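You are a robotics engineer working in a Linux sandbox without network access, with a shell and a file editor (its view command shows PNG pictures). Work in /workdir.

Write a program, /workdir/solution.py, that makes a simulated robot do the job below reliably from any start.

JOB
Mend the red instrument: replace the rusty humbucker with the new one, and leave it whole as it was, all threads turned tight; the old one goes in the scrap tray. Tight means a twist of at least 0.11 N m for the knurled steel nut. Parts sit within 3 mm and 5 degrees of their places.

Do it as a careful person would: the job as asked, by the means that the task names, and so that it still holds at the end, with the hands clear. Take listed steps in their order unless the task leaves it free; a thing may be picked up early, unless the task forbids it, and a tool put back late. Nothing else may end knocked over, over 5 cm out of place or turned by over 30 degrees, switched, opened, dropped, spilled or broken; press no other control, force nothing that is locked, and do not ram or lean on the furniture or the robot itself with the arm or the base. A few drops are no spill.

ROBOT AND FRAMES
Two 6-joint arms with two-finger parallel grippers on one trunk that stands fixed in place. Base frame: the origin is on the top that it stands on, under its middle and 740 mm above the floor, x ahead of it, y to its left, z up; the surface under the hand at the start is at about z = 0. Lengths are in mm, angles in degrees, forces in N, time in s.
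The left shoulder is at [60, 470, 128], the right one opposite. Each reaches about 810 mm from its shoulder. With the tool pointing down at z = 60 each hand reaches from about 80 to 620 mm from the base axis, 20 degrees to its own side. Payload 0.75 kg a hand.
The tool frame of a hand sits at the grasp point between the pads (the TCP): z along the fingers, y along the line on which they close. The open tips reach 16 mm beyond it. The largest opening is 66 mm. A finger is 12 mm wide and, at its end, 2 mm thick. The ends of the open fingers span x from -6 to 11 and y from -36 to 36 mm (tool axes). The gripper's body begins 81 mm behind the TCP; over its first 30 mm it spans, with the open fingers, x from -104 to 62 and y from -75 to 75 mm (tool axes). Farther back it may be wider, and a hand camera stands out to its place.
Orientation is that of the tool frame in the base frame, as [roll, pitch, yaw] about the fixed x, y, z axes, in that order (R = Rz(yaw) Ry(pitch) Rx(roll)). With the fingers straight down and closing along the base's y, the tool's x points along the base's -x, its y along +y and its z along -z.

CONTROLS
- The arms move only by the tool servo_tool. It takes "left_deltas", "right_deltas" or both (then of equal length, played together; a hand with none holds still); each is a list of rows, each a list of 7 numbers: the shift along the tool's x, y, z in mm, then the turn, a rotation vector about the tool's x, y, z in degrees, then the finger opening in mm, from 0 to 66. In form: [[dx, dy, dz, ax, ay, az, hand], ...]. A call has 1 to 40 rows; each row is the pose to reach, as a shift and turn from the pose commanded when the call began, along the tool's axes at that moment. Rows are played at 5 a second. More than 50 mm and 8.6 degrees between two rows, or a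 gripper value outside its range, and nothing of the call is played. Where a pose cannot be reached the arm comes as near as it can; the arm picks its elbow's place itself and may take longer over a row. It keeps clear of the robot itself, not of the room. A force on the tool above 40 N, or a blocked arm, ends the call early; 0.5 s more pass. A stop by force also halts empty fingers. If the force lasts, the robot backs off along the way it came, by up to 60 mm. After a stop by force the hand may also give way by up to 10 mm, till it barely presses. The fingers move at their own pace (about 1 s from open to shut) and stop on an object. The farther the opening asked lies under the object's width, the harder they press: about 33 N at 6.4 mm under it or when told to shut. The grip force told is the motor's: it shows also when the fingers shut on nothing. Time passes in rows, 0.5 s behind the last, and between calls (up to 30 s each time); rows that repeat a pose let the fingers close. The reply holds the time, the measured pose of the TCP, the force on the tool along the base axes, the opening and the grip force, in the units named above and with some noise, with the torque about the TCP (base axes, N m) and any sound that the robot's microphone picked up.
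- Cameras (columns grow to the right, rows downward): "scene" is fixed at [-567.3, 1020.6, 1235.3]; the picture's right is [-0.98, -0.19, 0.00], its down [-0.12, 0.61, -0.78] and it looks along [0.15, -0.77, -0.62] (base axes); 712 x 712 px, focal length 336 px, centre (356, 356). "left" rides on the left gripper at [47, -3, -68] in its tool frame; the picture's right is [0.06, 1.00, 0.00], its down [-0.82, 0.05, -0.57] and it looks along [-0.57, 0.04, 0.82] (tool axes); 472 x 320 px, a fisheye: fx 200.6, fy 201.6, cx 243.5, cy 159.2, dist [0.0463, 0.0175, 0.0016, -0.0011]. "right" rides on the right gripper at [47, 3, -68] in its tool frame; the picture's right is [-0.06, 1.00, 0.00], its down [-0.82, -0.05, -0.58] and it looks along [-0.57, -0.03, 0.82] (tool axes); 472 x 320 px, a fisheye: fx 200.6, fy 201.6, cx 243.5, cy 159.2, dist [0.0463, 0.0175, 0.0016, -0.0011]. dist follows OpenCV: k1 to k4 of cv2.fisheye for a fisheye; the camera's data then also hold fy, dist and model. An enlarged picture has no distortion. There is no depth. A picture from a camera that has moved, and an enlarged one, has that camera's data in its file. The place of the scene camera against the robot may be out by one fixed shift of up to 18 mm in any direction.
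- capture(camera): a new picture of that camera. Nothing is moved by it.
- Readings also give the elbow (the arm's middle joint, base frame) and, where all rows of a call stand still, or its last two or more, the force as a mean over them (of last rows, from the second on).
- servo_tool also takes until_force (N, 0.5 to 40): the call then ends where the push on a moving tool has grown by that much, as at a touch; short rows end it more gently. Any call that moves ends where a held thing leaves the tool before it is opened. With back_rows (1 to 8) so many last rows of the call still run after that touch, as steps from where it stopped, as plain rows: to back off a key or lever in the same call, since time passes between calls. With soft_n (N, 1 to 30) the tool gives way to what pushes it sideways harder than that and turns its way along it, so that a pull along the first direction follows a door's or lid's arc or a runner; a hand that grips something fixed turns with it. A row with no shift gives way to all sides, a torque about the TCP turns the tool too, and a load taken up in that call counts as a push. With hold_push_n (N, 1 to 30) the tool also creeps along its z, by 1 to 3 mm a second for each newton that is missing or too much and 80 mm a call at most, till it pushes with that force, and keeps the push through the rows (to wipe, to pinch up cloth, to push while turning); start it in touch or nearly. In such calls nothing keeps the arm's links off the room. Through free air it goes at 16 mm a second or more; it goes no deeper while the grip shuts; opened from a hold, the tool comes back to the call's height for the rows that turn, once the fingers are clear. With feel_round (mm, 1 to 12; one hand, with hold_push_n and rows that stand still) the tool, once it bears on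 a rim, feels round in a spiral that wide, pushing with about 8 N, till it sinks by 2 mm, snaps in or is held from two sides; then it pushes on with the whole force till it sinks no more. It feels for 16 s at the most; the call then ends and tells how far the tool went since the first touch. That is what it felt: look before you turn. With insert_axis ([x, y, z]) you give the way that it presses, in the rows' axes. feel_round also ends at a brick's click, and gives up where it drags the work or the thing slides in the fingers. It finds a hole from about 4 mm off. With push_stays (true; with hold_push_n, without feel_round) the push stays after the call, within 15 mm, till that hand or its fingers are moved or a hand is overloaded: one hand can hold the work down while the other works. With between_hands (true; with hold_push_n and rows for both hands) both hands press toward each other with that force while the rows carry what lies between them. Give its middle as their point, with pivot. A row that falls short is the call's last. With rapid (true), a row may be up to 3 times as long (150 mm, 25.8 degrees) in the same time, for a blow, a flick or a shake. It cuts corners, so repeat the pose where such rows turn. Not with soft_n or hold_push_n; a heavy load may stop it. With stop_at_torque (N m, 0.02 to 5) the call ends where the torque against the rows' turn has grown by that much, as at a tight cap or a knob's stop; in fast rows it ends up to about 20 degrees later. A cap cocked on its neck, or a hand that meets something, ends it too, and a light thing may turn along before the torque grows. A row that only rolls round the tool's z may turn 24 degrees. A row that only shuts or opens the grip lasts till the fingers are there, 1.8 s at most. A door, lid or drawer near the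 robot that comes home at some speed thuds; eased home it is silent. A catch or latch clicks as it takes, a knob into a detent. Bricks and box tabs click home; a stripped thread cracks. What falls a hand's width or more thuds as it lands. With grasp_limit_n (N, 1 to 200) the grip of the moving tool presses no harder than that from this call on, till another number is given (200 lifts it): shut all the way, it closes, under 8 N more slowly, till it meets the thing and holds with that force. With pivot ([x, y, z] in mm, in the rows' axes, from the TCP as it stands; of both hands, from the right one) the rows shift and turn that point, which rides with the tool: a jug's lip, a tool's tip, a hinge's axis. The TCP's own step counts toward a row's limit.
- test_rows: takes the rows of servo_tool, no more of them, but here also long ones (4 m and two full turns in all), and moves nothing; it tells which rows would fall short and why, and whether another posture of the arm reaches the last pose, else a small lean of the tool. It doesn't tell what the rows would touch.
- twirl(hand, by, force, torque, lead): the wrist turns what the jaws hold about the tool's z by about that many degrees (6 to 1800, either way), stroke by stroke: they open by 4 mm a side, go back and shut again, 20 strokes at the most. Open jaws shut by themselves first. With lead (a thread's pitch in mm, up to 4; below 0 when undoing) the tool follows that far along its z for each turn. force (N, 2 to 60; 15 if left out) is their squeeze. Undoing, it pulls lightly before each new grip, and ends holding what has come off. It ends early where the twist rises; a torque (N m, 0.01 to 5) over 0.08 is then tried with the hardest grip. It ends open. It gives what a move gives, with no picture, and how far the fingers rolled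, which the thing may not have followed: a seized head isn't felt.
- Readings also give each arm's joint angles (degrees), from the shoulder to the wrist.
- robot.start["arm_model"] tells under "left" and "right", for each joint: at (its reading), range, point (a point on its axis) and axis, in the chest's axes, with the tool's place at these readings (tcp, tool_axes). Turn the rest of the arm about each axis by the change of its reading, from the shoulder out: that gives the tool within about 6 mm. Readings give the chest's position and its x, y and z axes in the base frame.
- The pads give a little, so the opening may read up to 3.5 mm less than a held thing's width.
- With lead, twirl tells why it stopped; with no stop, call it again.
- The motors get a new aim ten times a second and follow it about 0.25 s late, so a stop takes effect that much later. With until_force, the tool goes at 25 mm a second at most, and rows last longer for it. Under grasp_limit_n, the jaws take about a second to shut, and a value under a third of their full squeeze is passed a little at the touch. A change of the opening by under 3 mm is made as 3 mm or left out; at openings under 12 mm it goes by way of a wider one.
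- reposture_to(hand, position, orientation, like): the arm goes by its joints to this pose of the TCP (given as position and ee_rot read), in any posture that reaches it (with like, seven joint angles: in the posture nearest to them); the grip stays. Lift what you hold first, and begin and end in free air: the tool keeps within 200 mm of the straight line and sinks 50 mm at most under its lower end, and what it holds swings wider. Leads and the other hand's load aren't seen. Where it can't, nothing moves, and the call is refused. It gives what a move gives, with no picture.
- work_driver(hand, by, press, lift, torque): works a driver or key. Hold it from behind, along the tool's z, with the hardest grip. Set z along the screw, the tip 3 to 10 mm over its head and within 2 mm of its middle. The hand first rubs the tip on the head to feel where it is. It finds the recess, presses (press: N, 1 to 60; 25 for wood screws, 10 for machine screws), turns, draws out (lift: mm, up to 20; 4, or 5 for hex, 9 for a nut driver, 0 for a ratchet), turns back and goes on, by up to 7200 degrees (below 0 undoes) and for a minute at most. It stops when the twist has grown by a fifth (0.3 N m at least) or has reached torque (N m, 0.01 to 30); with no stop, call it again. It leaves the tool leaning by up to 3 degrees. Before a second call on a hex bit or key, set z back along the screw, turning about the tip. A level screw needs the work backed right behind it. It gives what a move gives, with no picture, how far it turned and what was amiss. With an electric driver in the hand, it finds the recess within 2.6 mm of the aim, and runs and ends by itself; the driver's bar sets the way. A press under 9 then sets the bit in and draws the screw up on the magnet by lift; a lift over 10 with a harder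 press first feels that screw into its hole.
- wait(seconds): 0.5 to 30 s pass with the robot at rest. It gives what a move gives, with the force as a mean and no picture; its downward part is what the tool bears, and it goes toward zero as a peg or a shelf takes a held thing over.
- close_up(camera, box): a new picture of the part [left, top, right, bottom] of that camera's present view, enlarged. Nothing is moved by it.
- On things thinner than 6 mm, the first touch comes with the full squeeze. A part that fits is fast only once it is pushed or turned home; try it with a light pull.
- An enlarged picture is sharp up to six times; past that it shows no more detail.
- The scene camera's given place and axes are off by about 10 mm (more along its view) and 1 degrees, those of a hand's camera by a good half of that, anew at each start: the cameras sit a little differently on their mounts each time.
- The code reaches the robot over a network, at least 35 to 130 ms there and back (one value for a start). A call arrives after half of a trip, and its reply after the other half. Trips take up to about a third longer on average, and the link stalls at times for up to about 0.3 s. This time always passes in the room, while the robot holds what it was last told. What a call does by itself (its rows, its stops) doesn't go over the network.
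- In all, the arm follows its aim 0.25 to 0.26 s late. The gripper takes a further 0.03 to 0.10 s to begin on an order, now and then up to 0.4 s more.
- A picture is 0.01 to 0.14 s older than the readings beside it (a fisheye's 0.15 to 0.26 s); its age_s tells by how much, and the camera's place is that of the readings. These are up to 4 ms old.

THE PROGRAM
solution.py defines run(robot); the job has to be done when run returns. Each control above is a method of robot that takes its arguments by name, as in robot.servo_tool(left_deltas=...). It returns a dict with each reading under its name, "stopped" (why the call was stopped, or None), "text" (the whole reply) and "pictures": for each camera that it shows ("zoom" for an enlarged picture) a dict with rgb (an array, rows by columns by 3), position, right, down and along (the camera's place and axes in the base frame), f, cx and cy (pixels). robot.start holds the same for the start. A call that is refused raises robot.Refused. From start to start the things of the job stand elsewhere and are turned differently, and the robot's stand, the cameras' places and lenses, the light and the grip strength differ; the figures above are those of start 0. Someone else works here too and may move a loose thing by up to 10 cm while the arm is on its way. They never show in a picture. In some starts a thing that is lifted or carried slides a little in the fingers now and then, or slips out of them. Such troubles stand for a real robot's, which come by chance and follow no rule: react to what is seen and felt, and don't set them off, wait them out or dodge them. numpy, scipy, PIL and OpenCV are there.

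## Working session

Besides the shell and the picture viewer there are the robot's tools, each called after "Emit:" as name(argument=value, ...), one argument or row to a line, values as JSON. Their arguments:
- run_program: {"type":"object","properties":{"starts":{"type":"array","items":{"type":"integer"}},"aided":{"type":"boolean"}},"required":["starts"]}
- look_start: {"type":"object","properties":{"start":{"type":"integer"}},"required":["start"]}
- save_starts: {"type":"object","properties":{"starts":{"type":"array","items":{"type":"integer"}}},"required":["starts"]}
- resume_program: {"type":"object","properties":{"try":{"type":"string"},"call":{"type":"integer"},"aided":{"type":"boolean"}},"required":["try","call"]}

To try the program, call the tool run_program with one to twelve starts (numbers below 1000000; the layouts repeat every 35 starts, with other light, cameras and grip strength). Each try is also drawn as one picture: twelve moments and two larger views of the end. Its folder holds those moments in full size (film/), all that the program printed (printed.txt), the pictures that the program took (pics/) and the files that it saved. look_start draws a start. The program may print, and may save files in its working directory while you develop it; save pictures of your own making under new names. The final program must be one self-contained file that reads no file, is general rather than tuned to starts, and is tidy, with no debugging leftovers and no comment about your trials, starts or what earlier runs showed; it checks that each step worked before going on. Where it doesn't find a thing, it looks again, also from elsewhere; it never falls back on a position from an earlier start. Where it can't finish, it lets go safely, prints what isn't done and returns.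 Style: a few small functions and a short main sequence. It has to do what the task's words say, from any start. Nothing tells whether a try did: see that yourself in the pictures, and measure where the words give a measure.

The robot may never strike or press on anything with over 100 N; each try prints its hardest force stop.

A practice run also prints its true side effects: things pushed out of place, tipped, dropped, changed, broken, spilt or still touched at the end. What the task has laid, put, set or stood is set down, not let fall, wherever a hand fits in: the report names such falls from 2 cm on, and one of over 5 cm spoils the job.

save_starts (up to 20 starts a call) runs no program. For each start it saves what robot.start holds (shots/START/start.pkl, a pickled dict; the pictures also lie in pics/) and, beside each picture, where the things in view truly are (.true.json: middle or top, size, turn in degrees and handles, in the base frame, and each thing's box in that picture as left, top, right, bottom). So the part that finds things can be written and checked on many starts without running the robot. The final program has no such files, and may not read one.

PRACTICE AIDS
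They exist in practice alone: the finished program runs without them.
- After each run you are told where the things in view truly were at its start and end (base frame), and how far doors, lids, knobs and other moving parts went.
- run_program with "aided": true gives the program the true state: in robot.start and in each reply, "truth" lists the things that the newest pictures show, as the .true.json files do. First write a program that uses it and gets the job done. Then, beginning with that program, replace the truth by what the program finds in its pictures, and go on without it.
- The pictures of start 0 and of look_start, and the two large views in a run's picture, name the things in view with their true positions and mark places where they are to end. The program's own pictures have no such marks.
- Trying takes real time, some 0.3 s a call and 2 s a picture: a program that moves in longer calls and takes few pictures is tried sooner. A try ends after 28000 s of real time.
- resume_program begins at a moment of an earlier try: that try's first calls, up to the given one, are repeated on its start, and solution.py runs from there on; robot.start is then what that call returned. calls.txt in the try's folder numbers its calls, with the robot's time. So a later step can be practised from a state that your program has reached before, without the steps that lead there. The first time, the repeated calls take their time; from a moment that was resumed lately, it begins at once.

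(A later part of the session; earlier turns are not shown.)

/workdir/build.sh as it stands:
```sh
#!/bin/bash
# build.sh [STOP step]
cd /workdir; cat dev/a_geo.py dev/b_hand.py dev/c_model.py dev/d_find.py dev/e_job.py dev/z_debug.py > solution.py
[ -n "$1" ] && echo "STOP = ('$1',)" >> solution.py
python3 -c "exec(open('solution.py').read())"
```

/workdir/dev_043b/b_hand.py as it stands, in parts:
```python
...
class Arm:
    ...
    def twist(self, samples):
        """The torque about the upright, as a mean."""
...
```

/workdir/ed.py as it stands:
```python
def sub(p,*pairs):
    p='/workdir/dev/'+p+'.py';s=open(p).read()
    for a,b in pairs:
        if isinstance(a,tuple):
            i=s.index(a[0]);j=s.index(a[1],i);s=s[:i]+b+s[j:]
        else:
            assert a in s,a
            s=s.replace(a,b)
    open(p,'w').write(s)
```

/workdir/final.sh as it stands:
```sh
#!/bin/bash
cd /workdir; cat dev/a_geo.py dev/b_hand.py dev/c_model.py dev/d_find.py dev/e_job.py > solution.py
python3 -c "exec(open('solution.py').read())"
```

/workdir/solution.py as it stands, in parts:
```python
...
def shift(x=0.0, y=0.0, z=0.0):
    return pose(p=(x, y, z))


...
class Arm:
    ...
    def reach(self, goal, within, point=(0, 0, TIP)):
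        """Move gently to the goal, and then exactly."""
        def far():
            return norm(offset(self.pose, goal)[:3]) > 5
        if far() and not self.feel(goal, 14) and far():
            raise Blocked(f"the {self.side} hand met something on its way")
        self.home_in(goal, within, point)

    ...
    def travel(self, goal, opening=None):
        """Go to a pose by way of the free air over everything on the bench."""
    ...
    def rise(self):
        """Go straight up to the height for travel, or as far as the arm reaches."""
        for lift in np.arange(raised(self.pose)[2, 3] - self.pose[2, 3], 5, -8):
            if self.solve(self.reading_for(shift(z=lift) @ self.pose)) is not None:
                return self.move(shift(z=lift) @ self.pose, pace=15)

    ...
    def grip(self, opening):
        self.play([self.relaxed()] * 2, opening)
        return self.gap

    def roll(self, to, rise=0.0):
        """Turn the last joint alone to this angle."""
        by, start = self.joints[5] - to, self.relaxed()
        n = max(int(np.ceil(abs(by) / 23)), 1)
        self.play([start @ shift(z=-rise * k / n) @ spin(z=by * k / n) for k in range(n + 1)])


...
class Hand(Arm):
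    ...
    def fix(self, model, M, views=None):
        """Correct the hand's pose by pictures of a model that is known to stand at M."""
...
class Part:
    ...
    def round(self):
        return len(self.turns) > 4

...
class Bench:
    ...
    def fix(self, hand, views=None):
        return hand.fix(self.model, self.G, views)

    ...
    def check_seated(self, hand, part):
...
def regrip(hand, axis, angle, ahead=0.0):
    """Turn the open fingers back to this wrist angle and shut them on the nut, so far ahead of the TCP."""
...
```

```bash
cd /workdir && cat dev/z_debug.py | cut -c1-200; cat res.py; ls -d runs/08[3-9]* runs/09[0-6]* | tr '\n' ' ' | cut -c1-1500
```

```text
# ---------------------------------------------------------------- DEV ONLY
import pickle, base64, types, copy
np.set_printoptions(precision=2, suppress=True, linewidth=200)
LOG, MOVES = [], []
_fit, _move, _look = fit, Arm.move, Hand.picture
def fit(views, model, M, pivot, sigma, reach, **k):
    out = _fit(views, model, M, pivot, sigma, reach, **k)
    d = out[0] @ inv(M); pv = np.asarray(pivot, float)
    if not QUIET[0] or out.evidence > 2.5: print(f'   fit {getattr(model, "__name__", "?")} #{[getattr(v, "id", -1) for v in views]} share {out[1]:.2f} ev {out.evidence:.1f} d', apply(d, pv) - pv, rot
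    for v in views:
        if hasattr(v, 'id') and v.id < len(LOG):
            LOG[v.id]['fits'].append(dict(name=getattr(model, '__name__', '?'), M0=M, M=out[0], share=out[1], ev=out.evidence, camera=v.camera, pivot=pv, sigma=sigma, reach=reach, hidden=LOG[v.id]['fi
                                          edges=[] if QUIET[0] and out.evidence < 1.5 else [apply(out[0], e[0]).astype(np.float32) for e in model(apply(inv(out[0]), v.camera[:3, 3]), v)]))
    return out
def move(self, goal, *a, **k):
    import sys
    out = _move(self, goal, *a, **k); m = offset(self.pose, goal)
    print(f'  {self.side[0]} {sys._getframe(1).f_code.co_name} {goal[:3, 3].round(1)} miss {m[:3].round(1)} {m[3:].round(1)} gap {self.gap} c{CALLS[0]}', TEXT[0])
    return out
TEXT, QUIET = [''], [0]
_search = Bench.search
def search(*a):
    QUIET[0] = 1
    try: return _search(*a)
    finally: QUIET[0] = 0
Bench.search = search
DROP, RNG, DROPS = [None, 0], [None], {}
def look(self, *a, **k):
    v = _look(self, *a, **k); v.id = len(LOG)
    LOG.append(dict(side=self.side, pic=dict(v.lens, rgb=cv2.imencode('.png' if not QUIET[0] else '.jpg', v.lens['rgb'], [cv2.IMWRITE_JPEG_QUALITY, 95, cv2.IMWRITE_JPEG_SAMPLING_FACTOR, cv2.IMWRITE_JP
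    return v
_rows = Arm.play
def rows(self, *a, **k):
    import sys
    who = sys._getframe(1).f_code.co_name
    if self.part and DROP[0] is not None and who == 'move' and set(k) <= {'opening'} and sys._getframe(3).f_code.co_name in ('travel', 'rise', 'take'):
        aims, here = a[0], self.aim
        for n, M in enumerate(aims):
            DROP[0] -= norm(offset(here, M)[:3]); here = M
            if DROP[0] < 0:
                DROP[0] = None if not DROP[1] else RNG[0].uniform(20, 300); DROP[1] = max(DROP[1] - 1, 0)
                rr = self.rows(aims[:n + 1]); key = list(rr)[0]
                if norm(rr[key][0][:3]) > 45: DROP[0] = 0; break
                for r in rr[key][max(n - 1, 0):]: r[6] = min(self.gap + 6, 66)
                self.call(self.robot.servo_tool, **rr); self.aim = aims[n]
                print('DROPPED', self.part.name, 'at', self.pose[:3, 3].round(), 'c', CALLS[0])
                _rows(self, [self.aim] * 2) if self.gap > self.part.width + 4 else 0; return _rows(self, [self.aim] * 2, 0)
    out = _rows(self, *a, **k); TEXT[0] = extra(out)[:150]
    MOVES.append(dict(side=self.side, aim=self.aim, read=self.read, q=self.solve(self.read), qa=self.solve(self.aim), F=out[self.side + '_ft_force'], T=out[self.side + '_wrist_torque'], by=who, tag=TA
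    if who not in ('move', 'tune'):
        print(f'  {self.side[0]} {who} at {self.pose[:3, 3].round(1)} j6 {self.joints[5]} F {out[self.side + "_ft_force"]} Tz {out[self.side + "_wrist_torque"][2]} gap {self.gap} c{CALLS[0]}', TEXT[0]
    return out
Arm.move, Hand.picture, Arm.play = move, look, rows
def traced(owner, name, show=lambda a, out: ''):
    f = getattr(owner, name) if owner else globals()[name]
    def g(*a, **k):
        out = f(*a, **k); print(f' > {name}', show(a, out)); return out
    setattr(owner, name, g) if owner else globals().__setitem__(name, g)
def brief(M): return None if M is None else np.r_[M[:3, 3], heading(M), norm(swing(M[:3, 2], (0, 0, 1)))].round(1)
traced(Arm, 'tune', lambda a, o: f'{a[0].side} sag {a[0].sag} friction {a[0].friction}')
traced(Hand, 'fix', lambda a, o: f'{o} {a[0].error}')
traced(Bench, 'search', lambda a, o: f'{a[2].name} {brief(a[2].pose)} mid {apply(a[2].pose, a[2].middle).round()} true {truth({"nut": "knurled steel nut", "knob": "dome knob"}.get(a[2].name, a[2].name
traced(Bench, 'free_spot', lambda a, o: brief(o))
traced(Bench, 'choose_grasp', lambda a, o: f'{a[2].name} {brief(a[2].pose)} {o and offset(a[2].grasp, o[0])} {o and o[1]}')
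traced(Bench, 'check_seated', lambda a, o: f'{a[2].name} {offset(a[2].seat, a[2].pose)}')
traced(Hand, 'see_held', lambda a, o: f'{o} {offset(inv(a[0].part.grasp), a[0].held)}')
traced(None, "notice_bore")
traced(None, 'screw_down', lambda a, o: f'{o:.3f}')
TAG, CALLS, LAST, CHECK = [''], [0], [{}], {}
def tag(t): TAG[0] = t; print('==', t, 'call', CALLS[0])
def extra(reply):
    return ' | '.join(l for l in reply['text'].split('\n') if not l.startswith(("stops so far", 'left_', 'right_', 'chest', 'time_s', 'left joints', 'right joints')))
def truth(name, near=None):
    T = LAST[0].get('truth') or []; T = T['things'] if isinstance(T, dict) else T
    T = [t for t in T if t['name'] == name and 'centre' in t]
    if near is not None: T = sorted(T, key=lambda t: norm(np.array(t['centre'][:2]) - near[:2]))[:1]
    return [(t['centre'], t['yaw'], t['tilt'], t['foot_top_z']) for t in T]
class Spy:
    def __init__(s, robot): s.__dict__['r'] = robot
    def __getattr__(s, n):
        f = getattr(s.r, n)
        if n in ('start', 'Refused'): return f
        def g(**k):
            CALLS[0] += 1
            if CALLS[0] > LIMIT: raise RuntimeError('call limit')
            LAST[0] = f(**k)
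            return LAST[0]
        return g
class P(pickle.Pickler):
    def persistent_id(s, o):
        if isinstance(o, Spy): return 'robot'
        if isinstance(o, np.ndarray) and o.ndim == 3 and o.shape[2] == 3 and o.shape[0] > 100: return ('im',) + o.shape
        if isinstance(o, type) and globals().get(o.__name__) is o: return ('g', o.__name__)
        if isinstance(o, types.FunctionType) and globals().get(o.__name__) is o: return ('g', o.__name__)
def freeze(o):
    import io; b = io.BytesIO(); P(b).dump(o); return b.getvalue()
def thaw(b, robot):
    import io
    class U(pickle.Unpickler):
        def persistent_load(s, p):
            return robot if p == 'robot' else globals()[p[1]] if p[0] == 'g' else np.zeros(p[1:], np.uint8)
    return U(io.BytesIO(b)).load()
RESUME, STOP, SEED, LIMIT, RESYNC = None, (), 0, 2600, 0
def steps():
    names = 'cameras find supplies pull0 pull1 undo0 undo1 undo2 lift scrap new refit nut0 nut1 nut2 knob0 knob1 clear'.split()
    return [(n, *s[1:]) for n, s in zip(names, STEPS)]
def t_new(bench):
    hand = bench.right; rest(bench.left)
    spot = bench.free_spot(hand, bench.new, NEW.grasp)
    def deliver():
        hand.travel(shift(z=39) @ bench.new.seat @ inv(hand.held)); bench.set_down(hand, spot)
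    bench.handle(hand, bench.new, deliver)
def run(robot):
    robot = Spy(robot)
    try:
        if RESUME:
            name, CALLS[0], blob = RESUME
            job = thaw(base64.b64decode(blob), robot)
            job.barred = getattr(job, 'barred', covered([]))
            if RESYNC:
                CALLS[0] = RESYNC
                for hand in job.hands: hand.note(robot.start)
                for hand in job.hands: hand.anchor(); hand.opening = hand.gap
            todo = steps()[[s[0] for s in steps()].index(name):]
        else:
            job, todo = Bench(robot), steps()
        for name, step, *args in todo:
            tag(name)
            CHECK[name] = (CALLS[0], freeze(job))
            if name in STOP: break
            if RNG[0] is None: RNG[0] = np.random.default_rng(int(abs(robot.start['pictures']['left']['rgb'].sum() if 'left' in robot.start.get('pictures', {}) else CALLS[0])) + SEED)
            DROP[:] = [None, 0]
            if name in DROPS and RNG[0].uniform() < DROPS[name][0]: DROP[:] = [RNG[0].uniform(*DROPS[name][1:3]), DROPS[name][3]]
            carry_out(job, step, *args)
        print('FINISHED')
    except Failed as e:
        import traceback; print('FAILED', TAG[0], e, '||', extra({'text': '', **LAST[0]})[:300], [f.name for f in traceback.extract_tb(e.__traceback__)])
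    except Exception:
        import traceback; print('FAILED CRASH', TAG[0], traceback.format_exc())
    finally:
        pickle.dump(LOG, open('log.pkl', 'wb'))
        pickle.dump(MOVES, open('moves.pkl', 'wb'))
        pickle.dump(CHECK, open('check.pkl', 'wb'))
        print('. ' * 5 + '\n' * 3000)
"""res.py RUN STEP : append resume state to solution.py, print the call number"""
import sys,pickle,base64
C=pickle.load(open(f'/workdir/runs/{sys.argv[1]}/check.pkl','rb'))
if len(sys.argv)<3: print({k:v[0] for k,v in C.items()}); sys.exit()
n,b=C[sys.argv[2]]
open('/workdir/solution.py','a').write(f'\nRESUME = {(sys.argv[2],n,base64.b64encode(b).decode())!r}\n')
print('resume',sys.argv[1],'call',n)
runs/083_start178 runs/083_start179 runs/083_start180 runs/083_start181 runs/083_start182 runs/083_start183 runs/083_start184 runs/083_start185 runs/083_start186 runs/083_start187 runs/083_start188 runs/083_start189 runs/084_start178 runs/084_start181 runs/084_start183 runs/084_start185 runs/084_start186 runs/084_start188 runs/085_start200 runs/085_start201 runs/085_start202 runs/085_start203 runs/085_start204 runs/085_start205 runs/085_start206 runs/085_start207 runs/085_start208 runs/085_start209 runs/085_start210 runs/085_start211 runs/086_start206 runs/086_start212 runs/086_start213 runs/086_start214 runs/086_start215 runs/086_start216 runs/086_start217 runs/086_start218 runs/086_start219 runs/086_start220 runs/086_start221 runs/086_start222 runs/087_start213 runs/088_start206 runs/088_start212 runs/088_start213 runs/088_start214 runs/088_start215 runs/088_start216 runs/089_start212 runs/089_start216 runs/089_start223 runs/089_start224 runs/089_start225 runs/089_start226 runs/090_start223 runs/091_start159 runs/091_start223 runs/091_start28 runs/092_start223 runs/093_start159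 runs/093_start223 runs/094_start223 runs/095_start227 runs/095_start228 runs/095_start229 runs/095_start230 runs/095_start231 runs/095_start232 runs/095_start233 runs/095_start234 runs/095_start235 runs/095_start236 runs/095_start237 runs/095_start238 runs/096_start236 
```

```bash
cd /workdir && ./build.sh && cat >> solution.py <<'EOF'

def probe(bench, k, label):
    hand, nut = bench.left, bench.nuts[k]
    for height in (100, 72):
        hand.travel(nut.seat @ shift(z=height - 54) @ nut.grasp, 28)
        bench.fix(hand)
    hand.reach(nut.seat @ shift(z=2) @ nut.grasp, (1, 1.5))
    home = hand.joints[5]
    regrip(hand, nut.seat[:2, 3], -60)
    T = []
    for _ in range(20):
        hand.roll(hand.joints[5] + 4, rise=4 / 360)
        T.append(hand.readings["wrist_torque"][2])
    print('PROBE', label, k, 'peak', round(float(np.convolve(T, [.5, .5], 'valid').min()), 3), 'idle', round(float(np.mean(T[-4:])), 3), [int(round(-100 * t)) for t in T])
    hand.grip(28); hand.roll(home); hand.rise()
_steps = steps
def steps():
    S = {s[0]: s for s in _steps()}
    return [*[S[n] for n in 'cameras find supplies pull0 pull1'.split()], *[(f'p{k}', probe, k, 'orig') for k in range(3)],
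            *[S[n] for n in 'undo0 undo1 undo2 nut0 nut1 nut2'.split()], *[(f'q{k}', probe, k, 'mine') for k in range(3)]]
EOF
python3 -c "exec(open('solution.py').read())"
```

```text
(no output)
```

Emit:
run_program(
  starts=[241,245,248,236],
  aided=true,
)

```text
start 241: the program ran to its end; ended at 239 s after 238 calls; force stops 0; side effects: none; picture: runs/098_start241/film.png
truly, at the start (base frame, mm): new humbucker middle [137.0, -188.0, 14.0], turned 26.0 degrees; scratch plate middle [349.0, -33.0, 58.0], turned -90.0 degrees; knurled steel nut middle [277.0, 15.0, 56.0], turned -90.0 degrees; knurled steel nut middle [270.0, -35.0, 56.0], turned -90.0 degrees; knurled steel nut middle [266.0, -83.0, 56.0], turned -90.0 degrees; dome knob middle [277.0, 15.0, 71.0], turned -90.0 degrees; dome knob middle [270.0, -35.0, 71.0], turned -90.0 degrees; rusty humbucker middle [366.0, -63.0, 50.0], turned -90.0 degrees; scrap tray top [287.0, -438.0, 4.0], turned 53.0 degrees; bass neck middle [415.0, 516.0, 13.0], turned -90.0 degrees; scrap tray middle [287.0, -438.0, 15.0], turned 53.0 degrees; bass tuner middle [201.0, 505.0, 28.0], turned -94.0 degrees; bass tuner middle [204.0, 390.0, 28.0], turned -88.0 degrees; bass tuner middle [204.0, 620.0, 28.0], turned -87.0 degrees; leaflet middle [605.0, 707.0, 133.0], turned -90.0 degrees; bass tuner middle [202.0, 275.0, 28.0], turned -92.0 degrees
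truly, at the end (base frame, mm): new humbucker middle [137.0, -188.0, 14.0], turned 26.0 degrees; scratch plate middle [349.0, -33.0, 58.0], turned -90.0 degrees; knurled steel nut middle [277.0, 15.0, 57.0], turned -15.0 degrees; knurled steel nut middle [270.0, -35.0, 57.0], turned -15.0 degrees; knurled steel nut middle [266.0, -83.0, 56.0], turned -90.0 degrees; dome knob middle [247.0, 129.0, 9.0], turned -91.0 degrees; dome knob middle [200.0, 122.0, 9.0], turned -90.0 degrees; rusty humbucker middle [366.0, -63.0, 50.0], turned -90.0 degrees; scrap tray top [287.0, -438.0, 4.0], turned 53.0 degrees; scrap tray middle [287.0, -438.0, 15.0], turned 53.0 degrees; leaflet middle [608.0, -117.0, 133.0], turned -85.0 degrees; bass tuner middle [202.0, 275.0, 28.0], turned -92.0 degrees

start 245: the program ran to its end; ended at 1486 s after 1227 calls; force stops 0; side effects: none; picture: runs/098_start245/film.png
truly, at the start (base frame, mm): new humbucker middle [169.0, -265.0, 14.0], turned 145.0 degrees; scratch plate middle [349.0, 17.0, 58.0], turned -90.0 degrees; knurled steel nut middle [277.0, 65.0, 56.0], turned -90.0 degrees; knurled steel nut middle [270.0, 15.0, 56.0], turned -90.0 degrees; knurled steel nut middle [266.0, -33.0, 56.0], turned -90.0 degrees; dome knob middle [277.0, 65.0, 71.0], turned -90.0 degrees; dome knob middle [270.0, 15.0, 71.0], turned -90.0 degrees; rusty humbucker middle [366.0, -13.0, 50.0], turned -90.0 degrees; scrap tray top [319.0, -349.0, 4.0], turned -81.0 degrees; scrap tray middle [319.0, -349.0, 15.0], turned -81.0 degrees; leaflet middle [616.0, -102.0, 133.0], turned -93.0 degrees; bass tuner middle [202.0, 325.0, 28.0], turned -92.0 degrees; folded teal t-shirt middle [324.0, -648.0, 31.0],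 turned -89.0 degrees; folded teal t-shirt middle [327.0, -644.0, 10.0], turned -91.0 degrees
truly, at the end (base frame, mm): new humbucker middle [169.0, -265.0, 14.0], turned 145.0 degrees; scratch plate middle [349.0, 17.0, 58.0], turned -90.0 degrees; knurled steel nut middle [277.0, 65.0, 57.0], turned -137.0 degrees; knurled steel nut middle [270.0, 15.0, 57.0], turned 40.0 degrees; knurled steel nut middle [266.0, -33.0, 57.0], turned 82.0 degrees; dome knob middle [248.0, 177.0, 9.0], turned -89.0 degrees; dome knob middle [202.0, 165.0, 9.0], turned -90.0 degrees; rusty humbucker middle [366.0, -13.0, 50.0], turned -90.0 degrees; scrap tray top [319.0, -349.0, 4.0], turned -81.0 degrees; scrap tray middle [319.0, -349.0, 15.0], turned -81.0 degrees; leaflet middle [616.0, -102.0, 133.0], turned -93.0 degrees; bass tuner middle [202.0, 325.0, 28.0], turned -92.0 degrees; folded teal t-shirt middle [324.0, -648.0, 31.0], turned -89.0 degrees; folded teal t-shirt middle [327.0, -644.0, 10.0], turned -91.0 degrees

start 248: the program ran to its end; ended at 1385 s after 1118 calls; force stops 0; side effects: none; picture: runs/098_start248/film.png
truly, at the start (base frame, mm): new humbucker middle [237.0, -276.0, 14.0], turned 84.0 degrees; scratch plate middle [349.0, 17.0, 58.0], turned -90.0 degrees; knurled steel nut middle [277.0, 65.0, 56.0], turned -90.0 degrees; knurled steel nut middle [270.0, 15.0, 56.0], turned -90.0 degrees; knurled steel nut middle [266.0, -33.0, 56.0], turned -90.0 degrees; dome knob middle [277.0, 65.0, 71.0], turned -90.0 degrees; dome knob middle [270.0, 15.0, 71.0], turned -90.0 degrees; rusty humbucker middle [366.0, -13.0, 50.0], turned -90.0 degrees; bass neck middle [415.0, 566.0, 13.0], turned -90.0 degrees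; bass tuner middle [204.0, 440.0, 28.0], turned -88.0 degrees; scrap tray middle [375.0, -360.0, 15.0], turned -89.0 degrees; bass tuner middle [201.0, 555.0, 28.0], turned -94.0 degrees; bass tuner middle [202.0, 325.0, 28.0], turned -92.0 degrees; leaflet middle [620.0, -174.0, 133.0], turned -87.0 degrees; bass tuner middle [204.0, 670.0, 28.0], turned -87.0 degrees; leaflet middle [606.0, 757.0, 133.0], turned -90.0 degrees
truly, at the end (base frame, mm): new humbucker middle [237.0, -276.0, 14.0], turned 84.0 degrees; scratch plate middle [349.0, 17.0, 58.0], turned -90.0 degrees; knurled steel nut middle [277.0, 65.0, 57.0], turned -17.0 degrees; knurled steel nut middle [270.0, 15.0, 57.0], turned -94.0 degrees; knurled steel nut middle [266.0, -33.0, 57.0], turned 8.0 degrees; dome knob middle [248.0, 176.0, 9.0], turned -88.0 degrees; dome knob middle [200.0, 187.0, 9.0], turned -88.0 degrees; rusty humbucker middle [366.0, -13.0, 50.0], turned -90.0 degrees; scrap tray top [375.0, -360.0, 4.0], turned -89.0 degrees; scrap tray middle [375.0, -360.0, 15.0], turned -89.0 degrees; leaflet middle [620.0, -174.0, 133.0], turned -87.0 degrees; bass tuner middle [202.0, 325.0, 28.0], turned -92.0 degrees; folded teal t-shirt middle [324.0, -648.0, 31.0], turned -89.0 degrees; folded teal t-shirt middle [327.0, -644.0, 10.0], turned -91.0 degrees

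start 236: the program ran to its end; ended at 1446 s after 1151 calls; force stops 0; side effects: none; picture: runs/098_start236/film.png
truly, at the start (base frame, mm): new humbucker middle [131.0, -136.0, 14.0], turned -167.0 degrees; scratch plate middle [349.0, 17.0, 58.0], turned -90.0 degrees; knurled steel nut middle [277.0, 65.0, 56.0], turned -90.0 degrees; knurled steel nut middle [270.0, 15.0, 56.0], turned -90.0 degrees; knurled steel nut middle [266.0, -33.0, 56.0], turned -90.0 degrees; dome knob middle [277.0, 65.0, 71.0], turned -90.0 degrees; dome knob middle [270.0, 15.0, 71.0], turned -90.0 degrees; rusty humbucker middle [366.0, -13.0, 50.0], turned -90.0 degrees; scrap tray top [400.0, -354.0, 4.0], turned -57.0 degrees; scrap tray middle [400.0, -354.0, 15.0], turned -57.0 degrees; leaflet middle [620.0, -129.0, 133.0], turned -93.0 degrees; bass tuner middle [202.0, 325.0, 28.0], turned -92.0 degrees
truly, at the end (base frame, mm): new humbucker middle [131.0, -136.0, 14.0], turned -167.0 degrees; scratch plate middle [349.0, 17.0, 58.0], turned -90.0 degrees; knurled steel nut middle [277.0, 65.0, 57.0], turned 19.0 degrees; knurled steel nut middle [270.0, 15.0, 57.0], turned 116.0 degrees; knurled steel nut middle [266.0, -33.0, 57.0], turned 43.0 degrees; dome knob middle [248.0, 178.0, 9.0], turned -89.0 degrees; dome knob middle [199.0, 185.0, 9.0], turned -90.0 degrees; rusty humbucker middle [366.0, -13.0, 50.0], turned -90.0 degrees; scrap tray top [400.0, -354.0, 4.0], turned -57.0 degrees; scrap tray middle [400.0, -354.0, 15.0], turned -57.0 degrees; leaflet middle [620.0, -129.0, 133.0], turned -93.0 degrees; bass tuner middle [202.0, 325.0, 28.0], turned -92.0 degrees; folded teal t-shirt middle [324.0, -648.0, 31.0],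 turned -89.0 degrees; folded teal t-shirt middle [327.0, -644.0, 10.0], turned -91.0 degrees
```

```bash
cd /workdir && cp solution_097.py solution.py; for r in runs/098_start*; do echo $r; grep -h -E "PROBE|screw_down|FAILED|FINISHED" $r/printed.txt | cut -c1-170; done
```

```text
runs/098_start236
PROBE orig 0 peak -0.075 idle -0.033 [7, 7, 8, 5, 3, -1, 3, 3, 2, 2, 0, 3, 3, -4, 4, 4, 1, 4, 2, 6]
PROBE orig 1 peak -0.11 idle -0.04 [7, 11, 11, 7, 4, 2, 4, 10, 6, 4, 0, 2, 7, 4, 1, 4, 2, 5, 4, 5]
PROBE orig 2 peak -0.085 idle -0.022 [9, 7, 7, 10, 5, 3, 1, 4, 2, 4, 3, 4, 0, 3, 1, -1, 4, 1, 1, 3]
 > screw_down 0.215
 > screw_down 0.210
 > screw_down 0.215
PROBE mine 0 peak -0.205 idle -0.04 [9, 19, 21, 20, 13, 8, 10, 8, 8, 8, 4, 6, 0, 2, 3, 4, 4, 5, 4, 3]
PROBE mine 1 peak -0.225 idle -0.025 [13, 14, 21, 24, 20, 22, 20, 14, 14, 11, 9, 9, 5, 5, 3, 5, 3, 2, 0, 5]
PROBE mine 2 peak -0.275 idle -0.03 [9, 17, 21, 26, 29, 25, 21, 14, 18, 13, 15, 10, 10, 10, 9, 12, 3, 2, 4, 3]
FINISHED
runs/098_start241
PROBE orig 0 peak -0.09 idle -0.058 [9, 7, 8, 3, 5, 3, 2, 5, 3, 7, 7, 5, 4, 4, 3, 4, 2, 3, 9, 9]
PROBE orig 1 peak -0.095 idle -0.03 [9, 10, 8, 7, 9, 2, 3, 3, 3, 4, 3, 2, 0, 0, 6, 2, 4, 3, 3, 2]
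FAILED p2 the left hand cannot reach [265. -83. 136.] ||  ['run', 'carry_out', 'probe', 'travel', 'move', 'move']
runs/098_start245
PROBE orig 0 peak -0.07 idle -0.035 [8, 6, 4, 5, 2, 1, 4, 0, 4, 2, 0, 3, 6, 1, 3, 2, 3, 3, 2, 6]
PROBE orig 1 peak -0.11 idle -0.028 [13, 9, 9, 8, 1, 5, 7, 3, 6, 6, 3, 2, 4, 4, 0, 3, 2, 4, 4, 1]
PROBE orig 2 peak -0.125 idle -0.033 [13, 12, 5, 6, 5, 8, 7, 3, 2, -4, 4, 2, 6, 0, 1, 0, 6, 0, 3, 4]
 > screw_down 0.210
 > screw_down 0.195
 > screw_down 0.185
PROBE mine 0 peak -0.23 idle -0.068 [15, 18, 18, 25, 21, 21, 18, 19, 11, 8, 11, 6, 12, 6, 8, 9, 6, 7, 8, 6]
PROBE mine 1 peak -0.22 idle -0.028 [6, 9, 15, 16, 20, 22, 22, 22, 15, 16, 17, 11, 11, 10, 6, 5, 4, 2, 3, 2]
PROBE mine 2 peak -0.215 idle -0.023 [22, 21, 17, 16, 8, 7, 14, 8, 9, 4, 6, 8, 3, 6, 2, 2, 4, 1, 5, -1]
FINISHED
runs/098_start248
PROBE orig 0 peak -0.09 idle -0.03 [9, 9, 5, 1, 3, 2, 5, 4, 3, -1, 1, 6, 2, 6, 2, 4, 3, 5, 2, 2]
PROBE orig 1 peak -0.085 idle -0.015 [6, 9, 8, 7, 0, 1, 2, -3, 3, 5, 3, 3, 1, 3, 6, -1, 4, 0, 0, 2]
PROBE orig 2 peak -0.095 idle -0.03 [9, 10, 7, 6, 8, 7, 3, 4, 6, 7, 1, -1, 2, 4, 2, 1, 3, 0, 5, 4]
 > screw_down 0.190
 > screw_down 0.185
 > screw_down 0.210
PROBE mine 0 peak -0.135 idle -0.03 [15, 12, 11, 9, 7, 7, 2, 1, 4, 3, 2, 3, 4, 0, 1, 3, 5, 3, 2, 2]
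PROBE mine 1 peak -0.22 idle -0.048 [8, 21, 21, 23, 20, 15, 13, 15, 11, 6, 5, 4, 4, 5, 1, 2, 4, 6, 2, 7]
PROBE mine 2 peak -0.24 idle -0.048 [-2, 8, 12, 21, 27, 21, 19, 19, 19, 10, 10, 10, 7, 10, 6, 8, 5, 7, 2, 5]
FINISHED
```

```bash
cd /workdir && cat > e_tmp.py <<'EOF'
from ed import sub
sub('e_job',
 ("""        bench.check_seated(hand, nut)
""","""        bench.check_seated(hand, nut)
        print(f"Nut {k + 1} is tight, with a twist of {twist:.2f} N m.")
"""))
EOF
PYTHONPATH=. python3 e_tmp.py && ./final.sh && rm -rf dev_099 && cp -r dev dev_099 && cp solution.py solution_099.py && diff solution_097.py solution.py
```

```text
1714a1715
>         print(f"Nut {k + 1} is tight, with a twist of {twist:.2f} N m.")
```

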